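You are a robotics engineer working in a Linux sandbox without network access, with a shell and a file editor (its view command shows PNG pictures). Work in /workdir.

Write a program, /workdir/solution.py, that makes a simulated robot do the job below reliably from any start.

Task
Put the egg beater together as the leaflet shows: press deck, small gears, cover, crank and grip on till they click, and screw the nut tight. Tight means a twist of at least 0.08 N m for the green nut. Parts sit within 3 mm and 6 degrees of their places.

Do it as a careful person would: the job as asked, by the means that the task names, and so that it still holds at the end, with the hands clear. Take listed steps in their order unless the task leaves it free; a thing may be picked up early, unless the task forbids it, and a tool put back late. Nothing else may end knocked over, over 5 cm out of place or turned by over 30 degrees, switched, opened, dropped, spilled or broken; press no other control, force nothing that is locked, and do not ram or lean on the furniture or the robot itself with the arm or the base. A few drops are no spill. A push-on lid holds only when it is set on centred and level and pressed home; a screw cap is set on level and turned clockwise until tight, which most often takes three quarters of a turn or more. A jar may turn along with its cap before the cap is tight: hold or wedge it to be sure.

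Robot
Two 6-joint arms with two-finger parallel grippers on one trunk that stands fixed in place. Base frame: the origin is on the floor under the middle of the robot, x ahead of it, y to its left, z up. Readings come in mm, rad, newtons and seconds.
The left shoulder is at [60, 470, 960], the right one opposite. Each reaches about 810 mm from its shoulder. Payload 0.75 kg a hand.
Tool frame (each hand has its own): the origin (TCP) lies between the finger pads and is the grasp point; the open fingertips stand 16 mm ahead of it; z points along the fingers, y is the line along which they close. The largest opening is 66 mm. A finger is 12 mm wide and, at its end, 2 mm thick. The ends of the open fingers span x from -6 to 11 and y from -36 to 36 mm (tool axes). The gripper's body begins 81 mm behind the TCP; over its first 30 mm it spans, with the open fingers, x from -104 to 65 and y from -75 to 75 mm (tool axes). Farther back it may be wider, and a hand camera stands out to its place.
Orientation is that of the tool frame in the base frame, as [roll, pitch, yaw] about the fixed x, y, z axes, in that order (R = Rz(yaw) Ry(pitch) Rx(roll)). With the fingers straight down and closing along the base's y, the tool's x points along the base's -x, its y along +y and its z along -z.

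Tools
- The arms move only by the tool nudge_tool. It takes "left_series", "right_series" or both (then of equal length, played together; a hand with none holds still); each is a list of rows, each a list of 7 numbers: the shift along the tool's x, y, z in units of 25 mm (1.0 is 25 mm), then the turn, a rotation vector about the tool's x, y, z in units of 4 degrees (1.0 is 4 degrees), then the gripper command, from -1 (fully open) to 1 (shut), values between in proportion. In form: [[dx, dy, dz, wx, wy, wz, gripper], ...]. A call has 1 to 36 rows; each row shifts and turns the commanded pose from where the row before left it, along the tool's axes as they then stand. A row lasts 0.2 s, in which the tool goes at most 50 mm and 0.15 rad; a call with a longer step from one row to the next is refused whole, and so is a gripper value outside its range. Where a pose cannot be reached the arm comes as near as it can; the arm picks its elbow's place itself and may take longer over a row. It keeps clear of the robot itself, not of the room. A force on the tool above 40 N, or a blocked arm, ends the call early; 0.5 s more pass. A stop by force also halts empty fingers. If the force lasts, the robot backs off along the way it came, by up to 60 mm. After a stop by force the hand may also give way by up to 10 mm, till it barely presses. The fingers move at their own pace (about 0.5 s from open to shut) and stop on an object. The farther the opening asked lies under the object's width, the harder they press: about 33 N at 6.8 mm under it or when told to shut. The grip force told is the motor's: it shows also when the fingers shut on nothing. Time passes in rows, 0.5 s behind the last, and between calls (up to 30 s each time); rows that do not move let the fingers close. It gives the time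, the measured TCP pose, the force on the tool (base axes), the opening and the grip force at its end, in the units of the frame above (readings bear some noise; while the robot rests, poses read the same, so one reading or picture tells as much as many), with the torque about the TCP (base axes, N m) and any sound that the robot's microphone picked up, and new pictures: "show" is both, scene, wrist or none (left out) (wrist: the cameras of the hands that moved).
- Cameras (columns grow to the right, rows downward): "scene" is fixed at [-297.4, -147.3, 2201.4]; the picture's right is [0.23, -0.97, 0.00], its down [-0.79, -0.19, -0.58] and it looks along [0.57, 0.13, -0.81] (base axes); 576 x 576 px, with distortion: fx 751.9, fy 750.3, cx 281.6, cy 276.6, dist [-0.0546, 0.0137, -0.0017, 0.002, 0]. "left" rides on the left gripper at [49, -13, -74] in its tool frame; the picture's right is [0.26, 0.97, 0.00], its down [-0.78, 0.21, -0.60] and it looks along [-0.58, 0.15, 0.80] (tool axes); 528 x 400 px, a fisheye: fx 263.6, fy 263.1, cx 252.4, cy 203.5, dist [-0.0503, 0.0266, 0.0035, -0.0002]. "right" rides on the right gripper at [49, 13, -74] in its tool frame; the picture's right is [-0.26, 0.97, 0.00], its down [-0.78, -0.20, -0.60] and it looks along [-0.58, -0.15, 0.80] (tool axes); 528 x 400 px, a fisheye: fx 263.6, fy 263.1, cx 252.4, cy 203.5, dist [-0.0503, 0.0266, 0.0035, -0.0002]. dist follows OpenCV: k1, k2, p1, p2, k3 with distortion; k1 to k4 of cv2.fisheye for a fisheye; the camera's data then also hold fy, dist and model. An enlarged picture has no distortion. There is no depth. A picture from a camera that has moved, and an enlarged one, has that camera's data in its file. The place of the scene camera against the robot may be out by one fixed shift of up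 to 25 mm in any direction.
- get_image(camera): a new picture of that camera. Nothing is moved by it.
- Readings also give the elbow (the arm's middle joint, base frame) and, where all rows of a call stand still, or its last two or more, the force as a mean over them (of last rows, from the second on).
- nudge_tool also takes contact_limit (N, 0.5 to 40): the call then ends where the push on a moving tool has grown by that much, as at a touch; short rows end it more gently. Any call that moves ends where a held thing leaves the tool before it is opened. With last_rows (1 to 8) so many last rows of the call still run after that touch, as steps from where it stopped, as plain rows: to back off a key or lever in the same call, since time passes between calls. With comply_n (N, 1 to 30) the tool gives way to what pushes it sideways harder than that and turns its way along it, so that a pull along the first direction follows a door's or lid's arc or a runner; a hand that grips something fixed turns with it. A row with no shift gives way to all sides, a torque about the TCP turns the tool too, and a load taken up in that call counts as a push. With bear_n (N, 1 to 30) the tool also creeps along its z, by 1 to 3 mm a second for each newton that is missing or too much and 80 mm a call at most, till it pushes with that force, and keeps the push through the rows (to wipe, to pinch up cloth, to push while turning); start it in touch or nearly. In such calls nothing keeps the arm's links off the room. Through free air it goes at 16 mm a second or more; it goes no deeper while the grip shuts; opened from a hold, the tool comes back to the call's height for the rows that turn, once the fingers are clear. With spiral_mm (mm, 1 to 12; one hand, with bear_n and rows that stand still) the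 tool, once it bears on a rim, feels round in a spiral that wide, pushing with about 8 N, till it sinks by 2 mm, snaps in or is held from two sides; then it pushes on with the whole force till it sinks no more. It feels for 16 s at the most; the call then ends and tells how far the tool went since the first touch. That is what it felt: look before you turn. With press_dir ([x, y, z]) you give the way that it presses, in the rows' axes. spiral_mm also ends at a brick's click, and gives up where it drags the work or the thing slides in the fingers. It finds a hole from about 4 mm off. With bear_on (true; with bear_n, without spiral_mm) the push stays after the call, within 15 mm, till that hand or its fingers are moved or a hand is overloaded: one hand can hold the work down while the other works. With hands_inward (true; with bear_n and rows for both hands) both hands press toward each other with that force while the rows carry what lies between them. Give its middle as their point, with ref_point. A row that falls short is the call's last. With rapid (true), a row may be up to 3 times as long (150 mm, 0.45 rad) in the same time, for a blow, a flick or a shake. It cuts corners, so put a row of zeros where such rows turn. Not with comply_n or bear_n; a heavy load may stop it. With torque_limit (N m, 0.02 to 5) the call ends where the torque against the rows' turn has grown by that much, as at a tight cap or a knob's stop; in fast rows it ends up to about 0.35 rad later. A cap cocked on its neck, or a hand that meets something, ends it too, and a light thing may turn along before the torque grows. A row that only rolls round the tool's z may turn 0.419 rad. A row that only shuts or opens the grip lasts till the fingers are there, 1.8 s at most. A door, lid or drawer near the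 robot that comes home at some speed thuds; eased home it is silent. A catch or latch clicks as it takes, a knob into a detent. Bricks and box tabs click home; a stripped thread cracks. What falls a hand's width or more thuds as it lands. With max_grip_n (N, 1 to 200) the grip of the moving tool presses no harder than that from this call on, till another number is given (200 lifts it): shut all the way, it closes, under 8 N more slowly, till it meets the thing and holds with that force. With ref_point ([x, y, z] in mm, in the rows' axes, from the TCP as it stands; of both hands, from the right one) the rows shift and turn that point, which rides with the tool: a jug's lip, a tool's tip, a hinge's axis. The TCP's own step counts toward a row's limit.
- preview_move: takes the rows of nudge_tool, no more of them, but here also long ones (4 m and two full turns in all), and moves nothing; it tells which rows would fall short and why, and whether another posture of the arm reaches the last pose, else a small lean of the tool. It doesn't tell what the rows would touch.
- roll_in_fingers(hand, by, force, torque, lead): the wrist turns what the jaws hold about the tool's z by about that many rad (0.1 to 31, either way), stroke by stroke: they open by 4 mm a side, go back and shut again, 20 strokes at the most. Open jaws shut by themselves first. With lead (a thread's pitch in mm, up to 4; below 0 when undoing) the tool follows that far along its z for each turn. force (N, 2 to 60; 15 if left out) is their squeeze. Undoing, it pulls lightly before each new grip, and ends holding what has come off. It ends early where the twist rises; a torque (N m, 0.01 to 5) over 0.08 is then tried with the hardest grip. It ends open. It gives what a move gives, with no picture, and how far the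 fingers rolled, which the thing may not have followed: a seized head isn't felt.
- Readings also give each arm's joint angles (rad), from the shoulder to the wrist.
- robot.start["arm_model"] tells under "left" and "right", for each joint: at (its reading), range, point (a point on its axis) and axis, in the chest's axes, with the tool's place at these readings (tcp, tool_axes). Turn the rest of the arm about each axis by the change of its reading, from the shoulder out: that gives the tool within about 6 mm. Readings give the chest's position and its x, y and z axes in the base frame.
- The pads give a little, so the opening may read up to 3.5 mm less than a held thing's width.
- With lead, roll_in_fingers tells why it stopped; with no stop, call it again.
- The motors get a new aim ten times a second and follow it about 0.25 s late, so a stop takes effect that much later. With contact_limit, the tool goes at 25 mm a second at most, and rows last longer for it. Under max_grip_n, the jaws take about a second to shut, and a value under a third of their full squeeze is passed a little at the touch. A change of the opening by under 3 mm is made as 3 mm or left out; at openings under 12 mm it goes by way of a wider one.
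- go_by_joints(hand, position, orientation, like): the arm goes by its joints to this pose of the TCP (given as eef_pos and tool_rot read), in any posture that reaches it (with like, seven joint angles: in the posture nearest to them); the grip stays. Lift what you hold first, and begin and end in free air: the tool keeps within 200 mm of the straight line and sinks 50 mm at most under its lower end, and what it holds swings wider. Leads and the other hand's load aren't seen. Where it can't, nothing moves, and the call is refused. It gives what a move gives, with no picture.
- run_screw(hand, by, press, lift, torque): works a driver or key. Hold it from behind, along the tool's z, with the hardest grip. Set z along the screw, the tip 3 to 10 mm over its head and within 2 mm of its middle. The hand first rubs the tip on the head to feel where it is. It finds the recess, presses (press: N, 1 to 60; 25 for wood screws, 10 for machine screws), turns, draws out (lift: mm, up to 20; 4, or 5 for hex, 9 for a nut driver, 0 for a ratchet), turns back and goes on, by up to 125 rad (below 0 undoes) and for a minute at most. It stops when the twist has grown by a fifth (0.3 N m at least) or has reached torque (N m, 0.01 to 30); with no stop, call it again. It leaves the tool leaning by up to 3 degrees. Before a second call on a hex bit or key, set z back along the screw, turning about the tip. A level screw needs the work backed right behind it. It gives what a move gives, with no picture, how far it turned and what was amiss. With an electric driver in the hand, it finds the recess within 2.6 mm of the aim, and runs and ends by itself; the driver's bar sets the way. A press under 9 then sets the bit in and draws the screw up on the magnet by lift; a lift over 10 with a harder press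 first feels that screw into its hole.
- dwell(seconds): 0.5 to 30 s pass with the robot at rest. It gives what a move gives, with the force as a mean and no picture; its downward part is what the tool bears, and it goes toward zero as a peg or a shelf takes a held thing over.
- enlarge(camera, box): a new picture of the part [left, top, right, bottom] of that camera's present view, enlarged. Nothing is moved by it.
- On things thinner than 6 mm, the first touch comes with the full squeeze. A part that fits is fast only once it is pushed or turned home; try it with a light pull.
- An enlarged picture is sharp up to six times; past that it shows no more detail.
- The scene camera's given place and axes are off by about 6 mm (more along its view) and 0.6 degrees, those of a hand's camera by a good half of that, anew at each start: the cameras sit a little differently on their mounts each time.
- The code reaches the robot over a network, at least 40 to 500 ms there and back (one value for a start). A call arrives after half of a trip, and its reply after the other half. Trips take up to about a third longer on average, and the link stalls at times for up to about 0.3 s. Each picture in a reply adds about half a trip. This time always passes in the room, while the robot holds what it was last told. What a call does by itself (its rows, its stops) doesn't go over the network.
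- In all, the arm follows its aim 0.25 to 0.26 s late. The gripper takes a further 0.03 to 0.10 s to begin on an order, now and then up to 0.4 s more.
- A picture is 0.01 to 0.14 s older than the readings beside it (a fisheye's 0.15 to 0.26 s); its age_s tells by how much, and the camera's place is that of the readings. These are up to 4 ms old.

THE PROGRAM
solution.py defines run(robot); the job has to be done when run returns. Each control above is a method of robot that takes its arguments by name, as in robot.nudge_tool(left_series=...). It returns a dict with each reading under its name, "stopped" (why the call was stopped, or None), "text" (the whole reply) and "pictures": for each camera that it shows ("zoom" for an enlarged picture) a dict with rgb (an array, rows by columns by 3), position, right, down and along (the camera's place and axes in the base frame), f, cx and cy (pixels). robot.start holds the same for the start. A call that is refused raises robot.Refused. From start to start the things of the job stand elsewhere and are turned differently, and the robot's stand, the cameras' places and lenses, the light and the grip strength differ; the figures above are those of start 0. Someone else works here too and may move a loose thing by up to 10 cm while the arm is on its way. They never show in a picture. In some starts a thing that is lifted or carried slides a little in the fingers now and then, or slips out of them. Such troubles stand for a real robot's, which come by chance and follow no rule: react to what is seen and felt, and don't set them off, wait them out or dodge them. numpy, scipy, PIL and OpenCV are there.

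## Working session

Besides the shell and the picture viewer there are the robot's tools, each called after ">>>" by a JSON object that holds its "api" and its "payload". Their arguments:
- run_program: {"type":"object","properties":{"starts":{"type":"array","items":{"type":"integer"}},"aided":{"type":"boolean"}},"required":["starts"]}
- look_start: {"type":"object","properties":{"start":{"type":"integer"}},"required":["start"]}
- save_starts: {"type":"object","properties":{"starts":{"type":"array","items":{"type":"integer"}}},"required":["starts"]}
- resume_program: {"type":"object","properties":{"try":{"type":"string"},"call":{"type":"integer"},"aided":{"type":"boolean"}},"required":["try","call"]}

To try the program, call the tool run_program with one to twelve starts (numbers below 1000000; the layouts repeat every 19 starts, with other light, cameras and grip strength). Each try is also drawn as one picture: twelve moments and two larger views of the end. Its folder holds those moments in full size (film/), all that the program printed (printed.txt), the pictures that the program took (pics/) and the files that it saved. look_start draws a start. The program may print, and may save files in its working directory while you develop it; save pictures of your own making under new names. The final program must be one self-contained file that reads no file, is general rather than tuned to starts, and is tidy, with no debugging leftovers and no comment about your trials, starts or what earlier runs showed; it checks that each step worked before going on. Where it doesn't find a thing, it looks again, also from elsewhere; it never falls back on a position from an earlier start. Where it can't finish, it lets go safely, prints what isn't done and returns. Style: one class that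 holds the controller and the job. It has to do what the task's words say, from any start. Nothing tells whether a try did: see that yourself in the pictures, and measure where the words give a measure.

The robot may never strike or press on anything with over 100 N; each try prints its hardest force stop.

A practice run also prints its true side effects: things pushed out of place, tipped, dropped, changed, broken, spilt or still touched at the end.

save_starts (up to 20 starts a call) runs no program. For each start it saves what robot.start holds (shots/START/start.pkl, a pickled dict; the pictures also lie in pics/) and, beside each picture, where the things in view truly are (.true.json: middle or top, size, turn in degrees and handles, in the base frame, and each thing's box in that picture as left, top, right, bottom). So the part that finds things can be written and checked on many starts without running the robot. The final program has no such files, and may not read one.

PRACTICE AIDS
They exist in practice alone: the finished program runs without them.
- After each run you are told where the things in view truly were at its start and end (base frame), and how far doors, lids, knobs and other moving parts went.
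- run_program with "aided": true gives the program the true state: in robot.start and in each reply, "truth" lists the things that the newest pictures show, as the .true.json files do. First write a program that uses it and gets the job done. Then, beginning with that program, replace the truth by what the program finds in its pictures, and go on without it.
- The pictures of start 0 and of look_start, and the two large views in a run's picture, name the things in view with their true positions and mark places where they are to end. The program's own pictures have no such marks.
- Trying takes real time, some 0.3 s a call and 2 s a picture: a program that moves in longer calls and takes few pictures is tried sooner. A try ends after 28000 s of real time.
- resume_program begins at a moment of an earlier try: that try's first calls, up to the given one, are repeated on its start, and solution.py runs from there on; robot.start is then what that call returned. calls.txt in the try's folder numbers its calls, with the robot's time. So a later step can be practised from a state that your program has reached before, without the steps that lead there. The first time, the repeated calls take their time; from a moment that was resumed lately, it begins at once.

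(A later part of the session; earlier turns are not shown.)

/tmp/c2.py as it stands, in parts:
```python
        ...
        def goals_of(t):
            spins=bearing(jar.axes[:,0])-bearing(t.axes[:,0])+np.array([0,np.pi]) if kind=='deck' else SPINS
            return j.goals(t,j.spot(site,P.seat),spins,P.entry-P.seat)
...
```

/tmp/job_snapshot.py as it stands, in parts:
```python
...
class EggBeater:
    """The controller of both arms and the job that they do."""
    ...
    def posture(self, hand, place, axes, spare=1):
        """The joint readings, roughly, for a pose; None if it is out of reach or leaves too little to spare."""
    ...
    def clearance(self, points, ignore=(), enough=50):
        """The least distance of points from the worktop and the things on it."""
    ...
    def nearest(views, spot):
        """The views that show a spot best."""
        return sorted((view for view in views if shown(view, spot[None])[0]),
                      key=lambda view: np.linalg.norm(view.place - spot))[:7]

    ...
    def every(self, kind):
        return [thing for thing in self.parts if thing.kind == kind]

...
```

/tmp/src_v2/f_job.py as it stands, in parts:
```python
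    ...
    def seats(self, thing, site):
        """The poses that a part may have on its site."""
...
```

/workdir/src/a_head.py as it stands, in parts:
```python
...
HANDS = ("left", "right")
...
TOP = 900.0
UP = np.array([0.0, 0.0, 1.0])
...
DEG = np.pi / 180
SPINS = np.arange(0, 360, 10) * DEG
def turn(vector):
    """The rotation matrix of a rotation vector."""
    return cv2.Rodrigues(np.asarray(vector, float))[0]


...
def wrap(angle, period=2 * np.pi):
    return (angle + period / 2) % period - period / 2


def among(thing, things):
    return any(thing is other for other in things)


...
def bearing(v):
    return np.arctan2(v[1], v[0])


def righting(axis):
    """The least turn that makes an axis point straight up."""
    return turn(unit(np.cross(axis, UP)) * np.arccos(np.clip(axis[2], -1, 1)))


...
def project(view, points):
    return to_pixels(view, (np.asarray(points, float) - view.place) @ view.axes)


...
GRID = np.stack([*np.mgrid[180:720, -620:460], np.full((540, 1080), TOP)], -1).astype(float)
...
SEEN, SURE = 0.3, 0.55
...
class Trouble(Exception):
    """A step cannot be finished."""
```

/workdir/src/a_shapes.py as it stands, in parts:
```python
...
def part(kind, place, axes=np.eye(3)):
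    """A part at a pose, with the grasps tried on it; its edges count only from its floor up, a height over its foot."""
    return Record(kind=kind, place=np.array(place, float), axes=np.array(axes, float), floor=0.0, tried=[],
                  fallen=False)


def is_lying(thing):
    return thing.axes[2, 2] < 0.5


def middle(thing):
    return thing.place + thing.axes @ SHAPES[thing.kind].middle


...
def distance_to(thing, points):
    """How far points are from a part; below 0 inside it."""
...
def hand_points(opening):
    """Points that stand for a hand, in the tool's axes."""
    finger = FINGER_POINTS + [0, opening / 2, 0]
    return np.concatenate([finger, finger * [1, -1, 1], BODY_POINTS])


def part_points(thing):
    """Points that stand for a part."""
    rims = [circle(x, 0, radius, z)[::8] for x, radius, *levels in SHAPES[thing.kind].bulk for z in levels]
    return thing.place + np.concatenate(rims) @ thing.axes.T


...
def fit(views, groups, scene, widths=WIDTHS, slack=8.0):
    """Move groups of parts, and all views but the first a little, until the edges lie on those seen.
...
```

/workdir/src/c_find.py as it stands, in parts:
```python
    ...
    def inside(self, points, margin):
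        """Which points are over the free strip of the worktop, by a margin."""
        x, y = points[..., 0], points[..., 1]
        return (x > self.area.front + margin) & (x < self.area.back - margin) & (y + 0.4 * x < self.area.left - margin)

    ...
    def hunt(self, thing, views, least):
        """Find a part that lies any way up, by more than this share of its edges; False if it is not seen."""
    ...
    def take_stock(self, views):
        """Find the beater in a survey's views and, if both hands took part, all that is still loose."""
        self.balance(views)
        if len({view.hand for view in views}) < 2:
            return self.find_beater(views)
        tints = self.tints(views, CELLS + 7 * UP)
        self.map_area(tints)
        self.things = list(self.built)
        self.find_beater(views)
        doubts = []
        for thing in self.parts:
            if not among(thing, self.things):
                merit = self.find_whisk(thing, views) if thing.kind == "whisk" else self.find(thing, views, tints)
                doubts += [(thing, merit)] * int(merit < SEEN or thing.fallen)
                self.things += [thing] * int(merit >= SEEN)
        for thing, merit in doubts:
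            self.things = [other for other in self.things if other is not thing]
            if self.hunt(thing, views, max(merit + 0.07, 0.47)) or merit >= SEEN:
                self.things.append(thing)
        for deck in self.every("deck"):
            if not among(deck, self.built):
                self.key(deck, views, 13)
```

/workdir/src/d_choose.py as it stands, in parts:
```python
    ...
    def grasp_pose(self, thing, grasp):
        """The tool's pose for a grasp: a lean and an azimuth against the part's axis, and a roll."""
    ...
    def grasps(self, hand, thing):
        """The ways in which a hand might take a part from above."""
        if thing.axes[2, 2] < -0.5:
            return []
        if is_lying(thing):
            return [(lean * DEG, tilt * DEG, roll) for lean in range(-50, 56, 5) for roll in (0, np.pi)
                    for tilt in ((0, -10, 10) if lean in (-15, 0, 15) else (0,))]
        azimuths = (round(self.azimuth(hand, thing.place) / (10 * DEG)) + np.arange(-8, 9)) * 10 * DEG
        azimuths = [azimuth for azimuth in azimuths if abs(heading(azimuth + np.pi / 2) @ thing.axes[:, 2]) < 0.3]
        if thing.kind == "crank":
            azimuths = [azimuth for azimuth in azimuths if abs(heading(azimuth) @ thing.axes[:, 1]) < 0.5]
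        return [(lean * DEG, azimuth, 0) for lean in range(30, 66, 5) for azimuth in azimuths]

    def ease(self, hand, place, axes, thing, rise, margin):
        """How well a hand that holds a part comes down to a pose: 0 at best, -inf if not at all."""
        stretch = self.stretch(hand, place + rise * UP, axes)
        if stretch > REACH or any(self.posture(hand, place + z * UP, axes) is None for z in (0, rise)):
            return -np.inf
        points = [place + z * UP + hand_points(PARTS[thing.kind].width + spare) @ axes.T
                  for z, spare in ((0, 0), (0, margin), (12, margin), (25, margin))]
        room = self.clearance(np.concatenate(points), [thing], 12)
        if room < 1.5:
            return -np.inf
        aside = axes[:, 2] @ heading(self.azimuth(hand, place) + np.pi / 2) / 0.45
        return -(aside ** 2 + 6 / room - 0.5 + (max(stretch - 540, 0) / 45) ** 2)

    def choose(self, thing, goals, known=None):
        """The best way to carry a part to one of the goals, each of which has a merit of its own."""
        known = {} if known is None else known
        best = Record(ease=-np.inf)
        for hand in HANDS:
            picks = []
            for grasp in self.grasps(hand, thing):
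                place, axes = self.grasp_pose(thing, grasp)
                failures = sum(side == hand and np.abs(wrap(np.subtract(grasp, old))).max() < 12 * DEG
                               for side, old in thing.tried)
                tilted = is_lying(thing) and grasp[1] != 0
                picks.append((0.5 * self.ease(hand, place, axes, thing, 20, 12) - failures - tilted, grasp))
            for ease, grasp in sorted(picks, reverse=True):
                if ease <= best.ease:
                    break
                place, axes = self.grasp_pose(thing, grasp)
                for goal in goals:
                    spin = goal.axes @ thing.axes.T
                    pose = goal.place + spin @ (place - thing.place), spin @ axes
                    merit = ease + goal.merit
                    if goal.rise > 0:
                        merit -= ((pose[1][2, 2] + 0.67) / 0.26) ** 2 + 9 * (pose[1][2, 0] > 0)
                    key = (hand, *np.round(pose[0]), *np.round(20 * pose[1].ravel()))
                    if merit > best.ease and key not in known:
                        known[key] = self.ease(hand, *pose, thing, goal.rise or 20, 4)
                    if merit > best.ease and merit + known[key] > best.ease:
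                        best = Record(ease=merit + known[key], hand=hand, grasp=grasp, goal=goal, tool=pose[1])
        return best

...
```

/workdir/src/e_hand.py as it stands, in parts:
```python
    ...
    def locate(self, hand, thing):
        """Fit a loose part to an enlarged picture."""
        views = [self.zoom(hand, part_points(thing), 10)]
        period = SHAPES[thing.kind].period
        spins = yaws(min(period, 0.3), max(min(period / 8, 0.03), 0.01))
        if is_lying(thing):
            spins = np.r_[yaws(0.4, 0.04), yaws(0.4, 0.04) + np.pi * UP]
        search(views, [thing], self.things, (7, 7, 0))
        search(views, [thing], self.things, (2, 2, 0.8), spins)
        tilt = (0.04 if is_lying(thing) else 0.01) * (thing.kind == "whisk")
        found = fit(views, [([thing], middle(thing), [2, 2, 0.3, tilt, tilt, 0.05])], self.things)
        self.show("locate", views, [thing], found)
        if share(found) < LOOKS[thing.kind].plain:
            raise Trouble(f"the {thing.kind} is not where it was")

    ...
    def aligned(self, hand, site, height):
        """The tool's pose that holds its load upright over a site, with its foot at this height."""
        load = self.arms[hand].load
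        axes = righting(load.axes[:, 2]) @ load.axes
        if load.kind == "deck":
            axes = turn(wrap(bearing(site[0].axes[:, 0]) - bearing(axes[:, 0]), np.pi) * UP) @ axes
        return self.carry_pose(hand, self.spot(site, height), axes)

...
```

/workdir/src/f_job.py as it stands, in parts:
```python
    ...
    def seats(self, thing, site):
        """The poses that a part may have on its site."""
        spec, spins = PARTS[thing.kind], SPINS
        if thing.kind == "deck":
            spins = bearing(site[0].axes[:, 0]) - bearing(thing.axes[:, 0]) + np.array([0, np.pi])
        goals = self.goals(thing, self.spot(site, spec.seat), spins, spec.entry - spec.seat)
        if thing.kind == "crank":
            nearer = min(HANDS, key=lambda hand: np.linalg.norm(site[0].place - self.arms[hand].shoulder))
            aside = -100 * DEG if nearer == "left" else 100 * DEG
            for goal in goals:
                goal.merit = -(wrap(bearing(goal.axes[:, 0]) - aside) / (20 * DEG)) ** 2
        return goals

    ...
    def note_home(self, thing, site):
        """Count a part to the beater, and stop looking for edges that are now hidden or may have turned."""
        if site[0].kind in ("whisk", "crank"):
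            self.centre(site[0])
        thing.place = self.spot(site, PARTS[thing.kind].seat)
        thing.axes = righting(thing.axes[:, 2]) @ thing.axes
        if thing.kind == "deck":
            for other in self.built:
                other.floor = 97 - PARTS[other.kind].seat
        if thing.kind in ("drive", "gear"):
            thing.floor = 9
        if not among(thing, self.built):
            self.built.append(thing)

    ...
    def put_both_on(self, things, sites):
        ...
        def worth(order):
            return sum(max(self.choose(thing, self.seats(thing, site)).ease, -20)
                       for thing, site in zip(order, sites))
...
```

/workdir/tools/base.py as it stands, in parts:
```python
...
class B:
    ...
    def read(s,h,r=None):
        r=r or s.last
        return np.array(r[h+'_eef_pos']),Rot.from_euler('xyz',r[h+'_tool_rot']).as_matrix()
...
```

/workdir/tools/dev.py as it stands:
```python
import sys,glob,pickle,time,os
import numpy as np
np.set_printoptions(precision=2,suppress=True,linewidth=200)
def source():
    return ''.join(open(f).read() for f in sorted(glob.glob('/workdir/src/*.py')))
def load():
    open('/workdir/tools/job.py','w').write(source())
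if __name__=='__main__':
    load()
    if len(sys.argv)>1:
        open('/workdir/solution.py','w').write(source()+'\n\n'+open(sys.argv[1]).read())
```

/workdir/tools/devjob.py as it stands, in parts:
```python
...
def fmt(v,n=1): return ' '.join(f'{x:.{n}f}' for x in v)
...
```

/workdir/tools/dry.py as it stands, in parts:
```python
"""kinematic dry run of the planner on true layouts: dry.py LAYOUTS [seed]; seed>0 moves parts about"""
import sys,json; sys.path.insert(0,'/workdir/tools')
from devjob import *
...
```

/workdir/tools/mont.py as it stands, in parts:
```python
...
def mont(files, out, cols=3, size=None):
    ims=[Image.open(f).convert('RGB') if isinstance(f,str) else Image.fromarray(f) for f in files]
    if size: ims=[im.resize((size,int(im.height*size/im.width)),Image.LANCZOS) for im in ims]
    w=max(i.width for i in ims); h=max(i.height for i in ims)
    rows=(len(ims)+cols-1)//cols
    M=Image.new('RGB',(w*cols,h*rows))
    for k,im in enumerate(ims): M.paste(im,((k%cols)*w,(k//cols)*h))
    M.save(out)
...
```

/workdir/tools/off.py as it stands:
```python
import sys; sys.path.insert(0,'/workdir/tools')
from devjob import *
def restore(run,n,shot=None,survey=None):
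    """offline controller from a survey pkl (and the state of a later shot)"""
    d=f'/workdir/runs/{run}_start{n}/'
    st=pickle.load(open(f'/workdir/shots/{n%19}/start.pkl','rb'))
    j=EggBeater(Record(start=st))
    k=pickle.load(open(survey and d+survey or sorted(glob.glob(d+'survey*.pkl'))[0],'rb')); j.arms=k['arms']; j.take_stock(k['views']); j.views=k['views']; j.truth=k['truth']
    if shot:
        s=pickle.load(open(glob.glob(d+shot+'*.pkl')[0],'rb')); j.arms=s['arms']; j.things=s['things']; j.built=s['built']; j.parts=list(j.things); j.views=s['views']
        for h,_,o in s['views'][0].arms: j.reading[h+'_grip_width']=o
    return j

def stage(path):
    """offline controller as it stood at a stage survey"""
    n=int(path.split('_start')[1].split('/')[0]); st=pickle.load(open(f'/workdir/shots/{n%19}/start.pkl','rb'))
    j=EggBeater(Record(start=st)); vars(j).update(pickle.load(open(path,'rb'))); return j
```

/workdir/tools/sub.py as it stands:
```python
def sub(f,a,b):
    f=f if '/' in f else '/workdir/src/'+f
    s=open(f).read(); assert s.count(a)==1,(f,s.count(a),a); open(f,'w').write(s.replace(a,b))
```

```bash
cd /workdir; cat > /tmp/edit4.py <<'E'
import sys; sys.path.insert(0,'/workdir/tools')
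from sub import sub
sub('d_choose.py','''            return [(lean * DEG, tilt * DEG, roll) for lean in range(-50, 56, 5) for roll in (0, np.pi)
''','''            leans = range(-50 if thing.kind in ("grip", "nut") else 0, 56, 5)
            return [(lean * DEG, tilt * DEG, roll) for lean in leans for roll in (0, np.pi)
''')
s=open('/workdir/src/d_choose.py').read()
a=s.index('    def choose(')
s=s[:a]+'''    def picks(self, thing):
        """The ways in which a part can be taken where it is, the easiest first."""
        picks = []
        for hand in HANDS:
            for grasp in self.grasps(hand, thing):
                pose = self.grasp_pose(thing, grasp)
                failures = sum(side == hand and np.abs(wrap(np.subtract(grasp, old))).max() < 12 * DEG
                               for side, old in thing.tried)
                tilted = is_lying(thing) and grasp[1] != 0
                picks.append((0.5 * self.ease(hand, *pose, thing, 20, 12) - failures - tilted, hand, grasp, pose))
        return sorted(picks, key=lambda pick: -pick[0])

    def choose(self, thing, picks, goals, known):
        """The best way to carry a part to one of the goals, each of which has a merit of its own."""
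        best = Record(ease=-np.inf)
        for ease, hand, grasp, (place, axes) in picks:
            if ease <= best.ease:
                break
            for goal in goals:
                spin = goal.axes @ thing.axes.T
                pose = goal.place + spin @ (place - thing.place), spin @ axes
                merit = ease + goal.merit
                if goal.rise > 0:
                    merit -= ((pose[1][2, 2] + 0.67) / 0.26) ** 2 + 9 * (pose[1][2, 0] > 0)
                key = (hand, *np.round(pose[0]), *np.round(20 * pose[1].ravel()))
                if merit > best.ease and key not in known:
                    known[key] = self.ease(hand, *pose, thing, goal.rise or 20, 4)
                if merit > best.ease and merit + known[key] > best.ease:
                    best = Record(ease=merit + known[key], hand=hand, grasp=grasp, goal=goal, tool=pose[1])
        return best

    @staticmethod
    def goals(thing, place, spins, rise):
        """Poses of a part at a place, turned by these spins; upright, unless it lies and is just put down again."""
        axes = thing.axes if is_lying(thing) and not rise else upright(thing)
        return [Record(place=place, axes=turn(spin * UP) @ axes, rise=rise, merit=0.0) for spin in spins]

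    def free_spots(self, thing):
        """Places among the parts' first ones where a part could be put down, the handiest first."""
        spots = [thing.place] * bool(thing.place[2] < TOP + 12 and not thing.fallen)
        height = (thing.place[2] - max(TOP, part_points(thing)[:, 2].min())) * is_lying(thing)
        grid = GRID[::35, ::35].reshape(-1, 3)
        for spot in sorted(grid[self.inside(grid, 45)], key=lambda spot: np.linalg.norm(spot[:2] - [370, 0])):
            points = part_points(part(thing.kind, spot, thing.axes if is_lying(thing) else upright(thing)))
            if self.clearance(points * [1, 1, 0] + (TOP + 25) * UP, [thing]) >= 25:
                spots.append(spot + height * UP)
        return spots

    def plan(self, thing, goals_of):
        """The best way to carry a part to its goal or, if there is no good one, to a handier place."""
        picks, known = self.picks(thing), {}
        direct = self.choose(thing, picks, goals_of(thing), known)
        best = Record(ease=direct.ease + 3)
        keyed = is_lying(thing) or thing.kind in ("deck", "crank")
        for spot in self.free_spots(thing)[:12]:
            if best.ease > -5:
                break
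            for spins in np.arange(0, 360, 30)[:, None] * DEG if keyed else [SPINS]:
                first = self.choose(thing, picks, self.goals(thing, spot, spins, 0), {})
                if first.ease > best.ease:
                    was, thing.place, thing.axes = (thing.place, thing.axes), spot, first.goal.axes
                    first.ease = 0.3 * first.ease + self.choose(thing, self.picks(thing), goals_of(thing), known).ease
                    thing.place, thing.axes = was
                    best = max(best, first, key=lambda way: way.ease)
        if best.ease == -np.inf:
            raise Trouble(f"the {thing.kind} cannot be reached")
        return best if hasattr(best, "hand") else direct
'''
open('/workdir/src/d_choose.py','w').write(s)
sub('a_shapes.py','''def middle(thing):''','''def upright(thing):
    """A part's axes when it is stood up by the least turn."""
    return righting(thing.axes[:, 2]) @ thing.axes


def middle(thing):''')
sub('e_hand.py','axes = righting(load.axes[:, 2]) @ load.axes','axes = upright(load)')
sub('f_job.py','thing.axes = righting(thing.axes[:, 2]) @ thing.axes','thing.axes = upright(thing)')
sub('f_job.py','bearing(thing.axes[:, 0]) + np.array','bearing(upright(thing)[:, 0]) + np.array')
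sub('f_job.py','self.choose(thing, self.seats(thing, site)).ease, -20)','self.choose(thing, self.picks(thing), self.seats(thing, site), {}).ease, -20)')
sub('e_hand.py','''        tilt = (0.04 if is_lying(thing) else 0.01) * (thing.kind == "whisk")
        found = fit(views, [([thing], middle(thing), [2, 2, 0.3, tilt, tilt, 0.05])], self.things)
''','''        rise, tilt = (1.0, 0.04) if thing.fallen else (0.3, 0.01 * (thing.kind == "whisk"))
        found = fit(views, [([thing], middle(thing), [2, 2, rise, tilt, tilt, 0.05])], self.things)
''')
sub('c_find.py','''            if self.hunt(thing, views, max(merit + 0.07, 0.47)) or merit >= SEEN:
''','''            thing.fallen = self.hunt(thing, views, max(merit + 0.07, 0.47))
            if thing.fallen or merit >= SEEN:
''')
E
python3 /tmp/edit4.py; python3 tools/dev.py; cat /tmp/small.txt; cat tools/dry.py
```

```text
"""kinematic dry run of the planner on true layouts: dry.py LAYOUTS [seed]; seed>0 moves parts about"""
import sys,json; sys.path.insert(0,'/workdir/tools')
from devjob import *
class Dry(EggBeater):
    def __init__(s,n,seed):
        st=pickle.load(open(f'/workdir/shots/{n}/start.pkl','rb')); s.rng=rng=np.random.default_rng(seed*100+n)
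        super().__init__(Record(start=st)); s.reading=dict(st); s.notes=[]; s.worst=99
        T=json.load(open(f'/workdir/shots/{n}/pics/000_scene.true.json')); T=T if isinstance(T,list) else T['things']
        for h in ('left','right'):
            for t in json.load(open(f'/workdir/shots/{n}/pics/000_{h}.true.json')): 
                if not isinstance(t,str) and not any(o['name']==t['name'] and o['centre']==t['centre'] for o in T): T.append(t)
        s.truth={}; Dev.note_truth(s,T); s.get=lambda k,i=0:[t for t in s.things if t.kind==k][i]
        parts=s.parts; Dev.from_truth(s); s.parts=list(s.things)
        d=s.get('deck').place; dial=[t for t in T if 'dial' in t['name'] and 'pivot' in t]
        front=dial[0]['pivot'][0]-3 if dial else FRONT[n]
        s.area=Record(front=front,back=front+308,left=d[1]+.4*d[0]+172)
        for a in s.arms.values():
            a.errors=rng.normal(size=len(ERROR_SPREAD))*ERROR_SPREAD*0.5; a.command=a.joints.copy()
        if 'fallen' in sys.argv:
            t=s.get('whisk')
            for _ in range(2000):
                c=np.r_[rng.uniform([s.area.front,-50],[s.area.back,300]),TOP+18.6]; R=turn(rng.uniform(0,7)*UP)@turn([0,93*DEG,0])@turn([0,0,np.pi/6]); g=part('whisk',c-54*R[:,2],R); P=part_points(g)
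                if s.inside(P,0).all() and min(distance_to(o,P).min() for o in s.things if o is not t)>2: t.place,t.axes=g.place,g.axes; s.notes.append(f'({c[0]:.0f},{c[1]:.0f}@{bearing(R[:,2])/DEG:.0f})'); break
        elif seed:
            for t in s.things:
                if t.kind in('deck','cover','crank','drive','gear','nut','grip') and rng.random()<0.6:
                    for _ in range(200):
                        g=part(t.kind,t.place,t.axes); displace(g,rng.uniform(30,100)*heading(rng.uniform(0,7)),rng.uniform(-1,1)*(3.14 if t.kind!='deck' else .5)*UP,middle(t)); P=part_points(g)
                        if s.inside(P,0).all() and min(distance_to(o,P*[1,1,0]+(TOP+3)*UP).min() for o in s.things if o is not t and o.kind!='whisk')>25: t.place,t.axes=g.place,g.axes; break
    def take(s,r):
        if not hasattr(s,'notes'): return super().take(r)
        for h,a in s.arms.items():
            if a.load is not None:
                tcp,tool=s.pose(h); a.load.place,a.load.axes=tcp+tool@a.hold[0],tool@a.hold[1]
    def synchronise(s,h,c): pass
    def lags(s,h,q): return np.zeros((2,6))
    def bend(s,h,q,p): return 0
    def learn_play(s,*a): pass
    def send(s,h,commands,rest=0,**o):
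        a=s.arms[h]; a.joints=a.command=commands[-1]
        w=33*(1-a.grip)
        s.reading[h+'_grip_width']=w if w>1 else PARTS[s.current.kind].width-1
        s.take(None); return True
    def locate(s,h,t): s.current=t
    def sight(s,*a): pass
    def gauge(s,h,nut,site): s.current=nut; return 0
    def stroke(s,*a):
        s.nb=getattr(s,'nb',0)+1; r=super().stroke(*a); return r if s.nb<3 else None
    def sink(s,h,place,axes,force,gate=5): s.move(h,(place,axes)); s.sounds.append('snap'); return 0
    def survey(s,*a):
        for h in HANDS: s.park(h)
    def take_stock(s,v): pass
    def trace_trouble(s):
        s.ntrouble=getattr(s,'ntrouble',0)+1
        if DEBUG: traceback.print_exc()
        if s.ntrouble>3: raise RuntimeError('too many')
    def plan(s,t,g):
        w=super().plan(t,g); s.notes.append(f"{t.kind}{w.hand[0].upper()}{'' if w.goal.rise else '*'}{w.ease:.0f}"); return w
    def put_on(s,t,site):
        if 'fallen' in sys.argv and t.kind=='deck': raise StopIteration
        super().put_on(t,site)
    def plan_twist(s,*a):
        h,g=super().plan_twist(*a); s.notes.append(f'twist{h[0].upper()}{g[0][0]/DEG:.0f}/{10*len(g)-10}'); return h,g
FRONT={}
DEBUG='v' in sys.argv
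if __name__=='__main__':
    import io,contextlib
    seeds=eval(sys.argv[2]) if len(sys.argv)>2 else [0]
    for seed in seeds:
      for n in eval(sys.argv[1]):
        j=Dry(n,seed); t0=time.time(); buf=io.StringIO()
        with contextlib.redirect_stdout(buf):
            try:
                for h in HANDS: j.park(h)
                j.assemble()
                for h in HANDS: j.park(h)
            except StopIteration: pass
            except Exception as e: print('FAILED again',repr(e)); DEBUG and traceback.print_exc()
        print(n,seed,f'{time.time()-t0:.0f}s',' '.join(j.notes),*['\n     '+l for l in buf.getvalue().splitlines() if 'again' in l],flush=True)
```

```bash
cd /workdir; export OMP_NUM_THREADS=1; cat > tools/planbench.py <<'E'
import sys; sys.path.insert(0,'/workdir/tools')
from off import *
class J(EggBeater): pass
for f in sorted(glob.glob(sys.argv[1])):
    j=pickle.load(open(f,'rb')); jar=j.built[0]
    for t in j.things:
        if t.fallen and not among(t,j.built):
            t0=time.time(); site=(jar,30 if t.kind=='whisk' else 0); P=j.picks(t)
            try:
                w=j.plan(t,lambda t:j.seats(t,site)); r=f'{w.hand} {fmt(np.array(w.grasp)/DEG,0)} rise {w.goal.rise} ease {w.ease:.1f} goal {fmt(w.goal.place,0)}'
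            except Trouble as e: r=e
            print(f[5:],t.kind,fmt(middle(t),0),'tilt %.0f'%(np.arccos(t.axes[2,2])/DEG),'picks',sum(p[0]>-np.inf for p in P),r,'%.0fs'%(time.time()-t0),flush=True)
E
timeout 570 python3 tools/planbench.py '/tmp/hunt_*_[wd]*.pkl'; cat /tmp/small.txt
```

```text
hunt_17_deck.pkl deck 534 152 972 tilt 57 picks 12 left 40 -100 0 rise 40 ease -3.2 goal 516 38 985 1s
hunt_6_deck.pkl deck 461 194 928 tilt 138 picks 0 the deck cannot be reached 0s
```

```bash
cd /workdir; export OMP_NUM_THREADS=1; sed -i "s/        if t.fallen and not among/        t.fallen|=t.kind=='whisk' and (t.axes[2,2]<.99 or t.place[2]<905)\n        if t.fallen and not among/" tools/planbench.py; timeout 570 python3 tools/planbench.py '/tmp/hunt_*_w*.pkl'; cat /tmp/small.txt
```

```text
hunt_0_whisk.pkl whisk 501 139 921 tilt 87 picks 0 the whisk cannot be reached 1s
hunt_10_whisk.pkl whisk 435 65 950 tilt 40 picks 0 the whisk cannot be reached 1s
hunt_12_whisk.pkl whisk 349 196 923 tilt 87 picks 0 the whisk cannot be reached 1s
hunt_15_whisk.pkl whisk 483 154 955 tilt 2 picks 133 left 55 -50 0 rise 93 ease -0.3 goal 527 16 910 4s
hunt_17_whisk.pkl whisk 481 324 923 tilt 93 picks 20 left 25 0 180 rise 93 ease -5.2 goal 517 8 909 2s
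hunt_7_whisk.pkl whisk 325 113 920 tilt 93 picks 25 right 30 0 180 rise 93 ease -1.7 goal 474 92 910 2s
```

```bash
cd /workdir; export OMP_NUM_THREADS=1; cat > /tmp/m.py <<'E'
import sys; sys.path.insert(0,'/workdir/tools')
from off import *
class J(EggBeater): pass
for n in (12,0,10):
    j=pickle.load(open(f'/tmp/hunt_{n}_whisk.pkl','rb')); t=[w for w in j.every('whisk') if w.axes[2,2]<.9][0]
    print(n,'axis',fmt(t.axes[:,2],2),'spot',fmt(t.place+82*t.axes[:,2]),'deck',fmt(j.every('deck')[0].place),'jar',fmt(j.built[0].place))
    for h in HANDS:
        for g in j.grasps(h,t):
            if g[1] and is_lying(t) or round(g[0]/DEG)%10: continue
            p,A=j.grasp_pose(t,g); ok=j.posture(h,p,A) is not None and j.posture(h,p+20*UP,A) is not None
            if ok:
                X=np.concatenate([p+hand_points(w)@A.T for w in (6,18)]); D={o.kind:distance_to(o,X).min() for o in j.things if o is not t}; k=min(D,key=D.get)
                print('  ',h,fmt(np.array(g)/DEG,0),'tip z %.1f'%X[:,2].min(),k,'%.1f'%D[k],fmt(X[distance_to([o for o in j.things if o.kind==k and o is not t][0],X).argmin()]))
E
python3 /tmp/m.py; cat /tmp/small.txt
```

```text
12 axis 0.89 -0.46 0.06 spot 373.9 182.8 925.0 deck 432.0 188.3 900.2 jar 390.1 -11.8 900.3
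   left 0 0 0 tip z 917.6 deck 0.9 384.8 189.8 918.3
   left 0 0 180 tip z 917.6 deck 0.9 384.8 189.8 918.3
   left 10 0 0 tip z 918.2 deck 0.9 384.7 189.9 918.2
   left 10 0 180 tip z 918.2 deck 0.9 384.7 189.9 918.2
   left 20 0 0 tip z 917.9 deck 1.0 386.6 190.3 920.6
   left 20 0 180 tip z 917.9 deck 0.9 386.7 190.3 920.5
   left 30 0 0 tip z 917.5 deck -0.9 432.1 186.2 964.6
   left 30 0 180 tip z 917.5 deck -1.5 430.8 191.5 956.4
0 axis 0.79 0.61 0.05 spot 522.8 155.7 922.1 deck 548.1 205.9 900.0 jar 550.2 28.1 900.7
   left 0 0 0 tip z 916.2 deck -0.2 520.9 168.5 916.8
   left 0 0 180 tip z 916.2 deck -0.2 520.9 168.5 916.8
10 axis -0.38 -0.52 0.77 spot 424.1 50.3 971.1 deck 483.0 242.4 900.0 jar 462.7 71.5 899.8
   left 30 -110 0 tip z 966.7 jar -1.3 407.5 39.8 985.6
   left 30 -100 0 tip z 966.0 jar -1.3 407.1 41.6 975.3
   left 40 -120 0 tip z 969.7 jar -1.5 407.9 39.3 984.0
   left 40 -110 0 tip z 968.5 jar -1.5 410.6 35.2 989.1
   left 40 -100 0 tip z 967.4 jar -1.5 407.9 39.6 973.8
   left 40 30 0 tip z 930.9 jar -1.5 415.9 28.9 966.8
   left 50 -120 0 tip z 969.7 jar -1.4 404.7 46.1 978.0
   left 50 -110 0 tip z 968.5 jar -1.0 407.4 41.4 985.7
   left 50 -100 0 tip z 967.4 jar -1.4 407.4 40.1 984.8
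   left 50 30 0 tip z 915.6 jar -1.5 404.5 46.5 975.3
   left 60 -120 0 tip z 969.7 jar -1.3 403.7 48.7 984.2
   left 60 -110 0 tip z 968.5 jar -1.5 404.5 46.1 987.1
   left 60 -100 0 tip z 967.4 jar -1.5 400.9 57.3 984.3
   left 60 30 0 tip z 899.1 gear -1.6 393.0 -47.1 923.6
   right 30 30 0 tip z 947.3 jar -1.5 416.5 28.2 970.2
   right 30 80 0 tip z 947.7 jar -1.5 430.2 17.1 979.7
   right 40 30 0 tip z 930.9 jar -1.5 415.9 28.9 966.8
   right 40 40 0 tip z 930.0 jar -1.4 404.0 47.4 983.8
   right 40 80 0 tip z 931.4 jar -1.5 410.3 35.8 973.9
   right 50 30 0 tip z 915.6 jar -1.5 404.5 46.5 975.3
   right 50 40 0 tip z 914.5 jar -1.5 406.1 43.0 979.8
   right 50 80 0 tip z 916.1 drive -3.6 431.8 -52.1 937.8
   right 60 30 0 tip z 899.1 gear -1.6 393.0 -47.1 923.6
```

```bash
cd /workdir; export OMP_NUM_THREADS=1; cat > /tmp/edit5.py <<'E'
import sys; sys.path.insert(0,'/workdir/tools')
from sub import sub
sub('d_choose.py','''    def ease(self, hand, place, axes, thing, rise, margin):
        """How well a hand that holds a part comes down to a pose: 0 at best, -inf if not at all."""
''','''    def ease(self, hand, place, axes, thing, rise, margin, least=1.5):
        """How well a hand that holds a part comes down to a pose: 0 at best, -inf with less than the least room."""
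''')
sub('d_choose.py','''        if room < 1.5:
            return -np.inf
''','''        if room < least:
            return -np.inf
''')
sub('d_choose.py','aside ** 2 + 6 / room - 0.5','aside ** 2 + 6 / (room - least + 1.5) - 0.5')
sub('d_choose.py','''                tilted = is_lying(thing) and grasp[1] != 0
                picks.append((0.5 * self.ease(hand, *pose, thing, 20, 12) - failures - tilted, hand, grasp, pose))
''','''                ease = self.ease(hand, *pose, thing, 20, 12, -1 if thing.fallen else 1.5)
                picks.append((0.5 * ease - failures - (is_lying(thing) and grasp[1] != 0), hand, grasp, pose))
''')
E
python3 /tmp/edit5.py; python3 tools/dev.py; timeout 570 python3 tools/planbench.py '/tmp/hunt_*[02]_w*.pkl'; sleep 300; cat /tmp/small.txt
```

```text
hunt_0_whisk.pkl whisk 501 139 921 tilt 87 picks 8 left 15 -10 180 rise 0 ease -3.5 goal 390 -95 918 2s
hunt_10_whisk.pkl whisk 435 65 950 tilt 40 picks 1 the whisk cannot be reached 17s
hunt_12_whisk.pkl whisk 349 196 923 tilt 87 picks 18 left 15 0 180 rise 0 ease -1.0 goal 285 -95 920 10s
025_start1/survey219.pkl
    cover off 9 -6 1 tilt 0 true 0  least 0.93 best 0.87 False 47s
    crank off 12 -0 0 tilt 0 true 0  least 0.94 best 0.92 False 125s
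    drive off 7 -7 0 tilt 0 true 0  least 0.50 best 0.44 False 41s
    gear NOT SEEN [([506.0, 9.0, 915.0], 0), ([475.0, -124.0, 909.0], 0)]
    gear NOT SEEN [([506.0, 9.0, 915.0], 0), ([475.0, -124.0, 909.0], 0)]
    nut off 9 -5 0 tilt 0 true 0  least 0.69 best 0.63 False 41s
    grip off 7 -5 0 tilt 87 true 85  least 0.71 best 0.65 False 28s
```

```bash
cd /workdir; export OMP_NUM_THREADS=1; cat > /tmp/m.py <<'E'
import sys; sys.path.insert(0,'/workdir/tools')
from off import *
class J(EggBeater): pass
j=pickle.load(open(f'/tmp/hunt_1_small.pkl','rb')); c=np.array([485,-128,909.]); ims=[]
print([(t.kind,fmt(t.place,0)) for t in j.things])
for v in j.nearest(j.views,c)[:6]:
    p=(project(v,c)).astype(int); im=np.pad(v.rgb,((80,80),(80,80),(0,0)))[p[1]:p[1]+160,p[0]:p[0]+160]; ims.append(cv2.resize(im[::-1,::-1],None,fx=2,fy=2))
mont(ims,'/workdir/v/a.jpg',3)
E
python3 /tmp/m.py; cat /tmp/small.txt
```

```text
[('jar', '510 0 901'), ('deck', '505 182 900'), ('rack', '346 192 900'), ('whisk', '342 229 914'), ('whisk', '352 153 914'), ('cover', '480 -117 900'), ('crank', '340 52 900'), ('drive', '546 -217 900'), ('nut', '384 -35 900'), ('grip', '409 -267 909')]
025_start1/survey219.pkl
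    cover off 9 -6 1 tilt 0 true 0  least 0.93 best 0.87 False 47s
    crank off 12 -0 0 tilt 0 true 0  least 0.94 best 0.92 False 125s
    drive off 7 -7 0 tilt 0 true 0  least 0.50 best 0.44 False 41s
    gear NOT SEEN [([506.0, 9.0, 915.0], 0), ([475.0, -124.0, 909.0], 0)]
    gear NOT SEEN [([506.0, 9.0, 915.0], 0), ([475.0, -124.0, 909.0], 0)]
    nut off 9 -5 0 tilt 0 true 0  least 0.69 best 0.63 False 41s
    grip off 7 -5 0 tilt 87 true 85  least 0.71 best 0.65 False 28s
```

View /workdir/v/a.jpg

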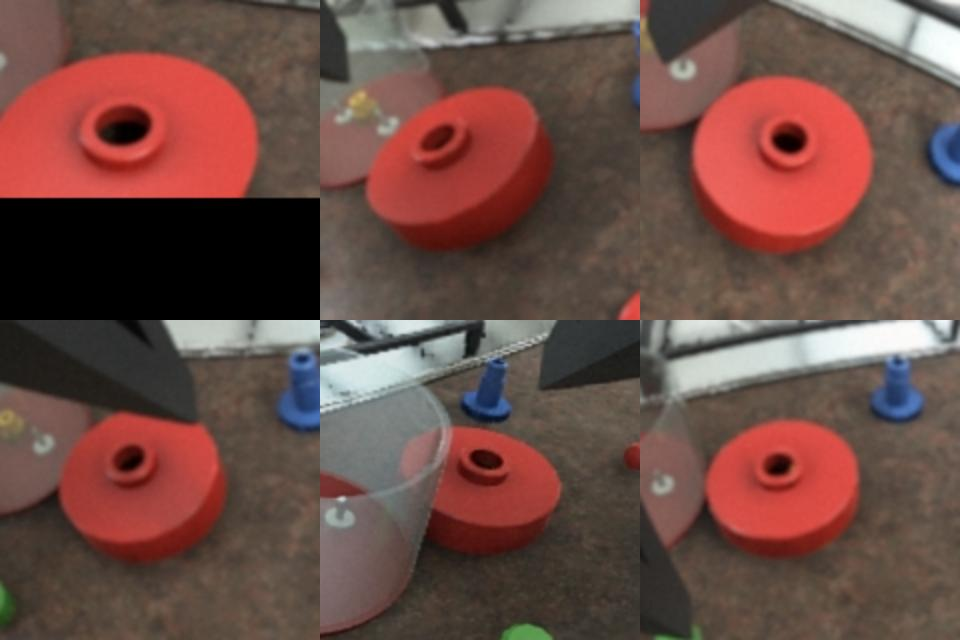

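```bash
cd /workdir; export OMP_NUM_THREADS=1; (timeout 3000 python3 -u tools/dry.py 'range(19)' '[0]' > /tmp/dry0.txt 2>&1 &); sleep 570; cat /tmp/dry0.txt; cat /tmp/small.txt | tail -n +9
```

```text
0 0 66s whiskL-1 whiskL-0 deckL-0 driveR-2 gearL-2 gearR-1 coverR-2 crankR-3 gripR*-4 gripR-3 nutL-1 twistL55/80
1 0 70s whiskL-0 whiskL-0 deckL-1 driveR-1 gearR-1 gearL-1 coverR-1 crankR-6 gripR-3 nutL-1 twistL55/90
2 0 57s whiskL-0 whiskL-0 deckL-1 driveR-2 gearL-2 gearR-2 coverL-1 crankL-4 gripR-4 nutR*-1 nutL-1 twistL50/100
3 0 58s whiskL-0 whiskL-0 deckL-0 driveR-1 gearR-1 gearL-1 coverR-1 crankR-3 gripL-2 nutR-1 twistL45/110
4 0 83s whiskL-0 whiskL-0 deckL-1 driveR-1 gearR-1 gearL-4 coverL-1 crankL*-5 crankR-4 gripR-2 nutR-3 twistL45/110
5 0 56s whiskL-0 whiskL-0 deckL-1 driveR-1 gearL-4 gearR-1 coverL-1 crankR-3 gripR-3 nutL-1 twistL50/110
6 0 68s whiskR-0 whiskL-0 deckL-0 driveR-1 gearR-4 gearR-1 coverR-1 crankR-4 gripR-3 nutR-1 twistR45/120
7 0 91s whiskL-0 whiskL-0 deckL-1 driveL-1 gearR*-4 gearL-4 gearR-2 coverL-1 crankL*-4 crankL-3 gripR-3 nutL-1 twistL45/120
25_start12/survey217.pkl
    cover off 1 -6 0 tilt 0 true 0  least 0.96 best 0.90 False 39s
    crank off 4 -8 0 tilt 0 true 0  least 0.93 best 0.92 False 111s
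    drive off -1 -3 0 tilt 0 true 0  least 0.50 best 0.45 False 31s
    gear off -0 -4 0 tilt 0 true 0  least 0.50 best 0.50 False 30s
    gear off 2 -4 0 tilt 0 true 103 BAD least 0.47 best 0.48 False 45s
    nut off -5 -4 3 tilt 92 true 90  least 0.47 best 0.76 True 17s
    grip off -3 -8 -0 tilt 87 true 85  least 0.69 best 0.47 False 26s
```

```bash
cd /workdir; cat tools/faultjob.py; sleep 540; tail -n +9 /tmp/dry0.txt; cat /tmp/small.txt | tail -n +17
```

```text
"""dev experiments: whole or partial jobs with injected drops and forced surveys"""
from devjob import *
class Faulty(Dev):
    rng=np.random.default_rng(); drops=[]; rows_range=(2,14); stop_after=None; surveys=False
    def follow(s,hand,path,rest=0):
        a=s.arms[hand]
        if a.load is not None and a.load.kind in s.drops and len(path)>5 and getattr(s,'travelling',0):
            s.drops=list(s.drops); s.drops.remove(a.load.kind)
            cmds=s.lead(hand,path); k=min(int(s.rng.integers(*s.rows_range)),len(cmds)-1)
            rows=s.rows(hand,cmds[:k]); a.grip=float(1-(s.opening(hand)+5)/33); rows+=s.rows(hand,(cmds[k:]+cmds[-1:]*3)[:2])
            p=s.true_forward(hand,path[min(k+1,len(path)-1)]); print('LETGO',a.load.kind,'row',k,'of',len(cmds),'at',fmt(p[0]+p[1]@a.hold[0],0)); kind=a.load.kind
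            for i in range(0,len(rows),36): s.take(s.robot.nudge_tool(**{hand+'_series':rows[i:i+36]}))
            s.take(s.robot.dwell(seconds=0.6)); s.set_grip(hand,0); s.robot.get_image(camera='scene'); tell(s,kind); s.check_hold(hand); raise Trouble('still held')
        super().follow(hand,path,rest)
    def travel(s,*a,**k):
        s.travelling=1
        try: super().travel(*a,**k)
        finally: s.travelling=0
    def trace_trouble(s):
        print('TROUBLE at call',s.calls,'clock',s.reading['clock']); s.same=getattr(s,'same',0)+1
        if s.same>3: raise RuntimeError('too many')
    def trace_done(s,t): super().trace_done(t); s.same=0
    def persist(s,step,*a):
        super().persist(step,*a)
        if s.surveys and step!=s.tighten:
            V=s.survey(int(s.rng.integers(0,2))); s.robot.get_image(camera='scene'); s.stage(V)
        if a[0].kind==s.stop_after and all(among(t,s.built) for t in s.every(s.stop_after)): raise StopIteration
    def stage(s,V):
        pickle.dump(dict(views=V,arms=s.arms,truth=s.truth,parts=s.parts,things=s.things,built=s.built,area=s.area),open(f'stage{s.calls:04d}.pkl','wb'))
    def take_stock(s,V):
        if s.things: s.robot.get_image(camera='scene'); s.stage(V)
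        EggBeater.take_stock(s,V)
def tell(j,kind):
    for t in j.truth.get(NAMES[kind],[]): print('   LANDED',kind,{k:v for k,v in t.items() if k in('centre','foot_top_z','yaw','tilt','on')})
def fault_run(robot,**k):
    out=sys.stdout; sys.stdout=open('log.txt','w',buffering=1); j=Faulty(robot); vars(j).update(k)
    try: j.work(); say_truth(j,*NAMES)
    except StopIteration: print('ENDED as planned'); j.wind_up()
    except Exception: traceback.print_exc(file=sys.stdout)
    finally: j.dump(); sys.stdout.flush(); sys.stdout=out
8 0 63s whiskL-0 whiskL-0 deckL-0 driveL-1 gearR-2 gearL-1 coverR-1 crankL-4 gripR-2 nutR-1 twistL45/120
9 0 67s whiskL-0 whiskL-0 deckL-0 driveR-1 gearR-1 gearL-1 coverR-1 crankL-3 gripR-3 nutR-1 twistR45/110
10 0 68s whiskL-0 whiskL-0 deckL-0 driveR-1 gearR-2 gearL-1 coverR-1 crankL-5 gripR-3 nutR-2 twistL45/120
11 0 88s whiskL-0 whiskL-0 deckL-0 driveR-1 gearR-1 gearR*-2 gearL-2 coverR-1 crankR*-4 crankR-3 gripL-3 nutR-1 twistL50/110
12 0 62s whiskL-0 whiskL-0 deckL-1 driveR-1 gearR-1 gearL-2 coverR-1 crankL-2 gripR-3 nutR-1 twistR45/120
13 0 87s whiskL-0 whiskL-0 deckL-0 driveR-1 gearR-1 gearL-1 coverR-1 crankR*-5 crankL-4 gripR-3 nutR-1 twistL50/120
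14 0 83s whiskR-0 whiskL-0 deckL-0 driveR-1 gearL-1 gearR-2 coverR-1 crankR-6 gripR-3 nutR-1 twistR45/120
25_start16/survey208.pkl
    cover off 644 260 132 tilt 38 true 180 BAD least 0.47 best 0.63 True 49s
    crank off 188 575 967 tilt 43 true 90 BAD least 0.47 best 0.63 True 105s
    drive off 2 -5 0 tilt 0 true 0  least 0.55 best 0.49 False 44s
    gear off 5 -6 -0 tilt 0 true 0  least 0.54 best 0.52 False 40s
    gear off -1 -2 -3 tilt 112 true 0 BAD least 0.52 best 0.58 True 20s
    nut off 4 -5 0 tilt 85 true 90  least 0.48 best 0.69 True 17s
    grip off 1 -5 -0 tilt 87 true 87  least 0.75 best 0.68 False 36s
25_start18/survey213.pkl
    cover off 3 -6 -1 tilt 180 true 180  least 0.55 best 0.91 True 19s
    crank off 8 -6 0 tilt 91 true 90  least 0.47 best 0.77 True 37s
    drive NOT SEEN [([154.0, -16.0, 847.0], 108)]
    gear off 3 -7 -0 tilt 0 true 0  least 0.58 best 0.52 False 45s
    gear off 0 -5 -3 tilt 117 true 0 BAD least 0.48 best 0.59 True 21s
    nut off 3 -6 -0 tilt 178 true 180  least 0.66 best 0.68 True 19s
    grip off 2 -6 -1 tilt 180 true 180  least 0.79 best 0.84 True 14s
```

```bash
cd /workdir; export OMP_NUM_THREADS=1; pkill -f huntbench; tail -n +16 /tmp/dry0.txt; cat > /tmp/n.py <<'E'
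import sys; sys.path.insert(0,'/workdir/tools')
from off import *
import collections
S=collections.defaultdict(list)
f0,w0=EggBeater.find,EggBeater.find_whisk
def find(s,t,v,ti):
    m=f0(s,t,v,ti); S[t.kind].append(m); return m
def fw(s,t,v):
    m=w0(s,t,v); S[t.kind].append(m); return m
EggBeater.find=find; EggBeater.find_whisk=fw; EggBeater.hunt=lambda *a:False
for d in sorted(glob.glob('/workdir/runs/02[34589]_start*')):
    r,n=d.split('/')[-1].split('_start'); fs=sorted(glob.glob(d+'/survey*.pkl'),key=lambda f:int(f.split('survey')[-1][:-4]))
    if fs: restore(r,int(n),survey=fs[0].split('/')[-1])
for k in S: print(k,len(S[k]),np.percentile(S[k],[0,5,50,100]).round(2))
E
timeout 570 python3 /tmp/n.py; python3 - <<'E'
import pickle,sys
sys.path.insert(0,'/workdir/tools'); import job
k=pickle.load(open('/workdir/runs/025_start16/survey208.pkl','rb'))
print([(n,t['centre']) for n,T in k['truth'].items() for t in T if n in('gear cover','crank arm')])
E
```

```text
15 0 63s whiskL-0 whiskL-0 deckL-0 driveL-1 gearR*-1 gearL-1 gearR-2 coverL-1 crankL-3 gripR-4 nutR-4 twistL60/120
deck 28 [0.77 0.77 0.82 0.87]
cover 28 [0.86 0.87 0.9  0.93]
rack 28 [0.85 0.85 0.9  0.92]
crank 28 [0.74 0.75 0.84 0.93]
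drive 28 [0.32 0.36 0.44 0.53]
gear 56 [0.38 0.43 0.47 0.54]
nut 28 [0.56 0.57 0.64 0.7 ]
grip 28 [0.56 0.61 0.66 0.77]
whisk 56 [0.49 0.51 0.59 0.69]
[('gear cover', [-107.0, -243.0, 849.0]), ('crank arm', [329.0, -310.0, 11.0])]
```

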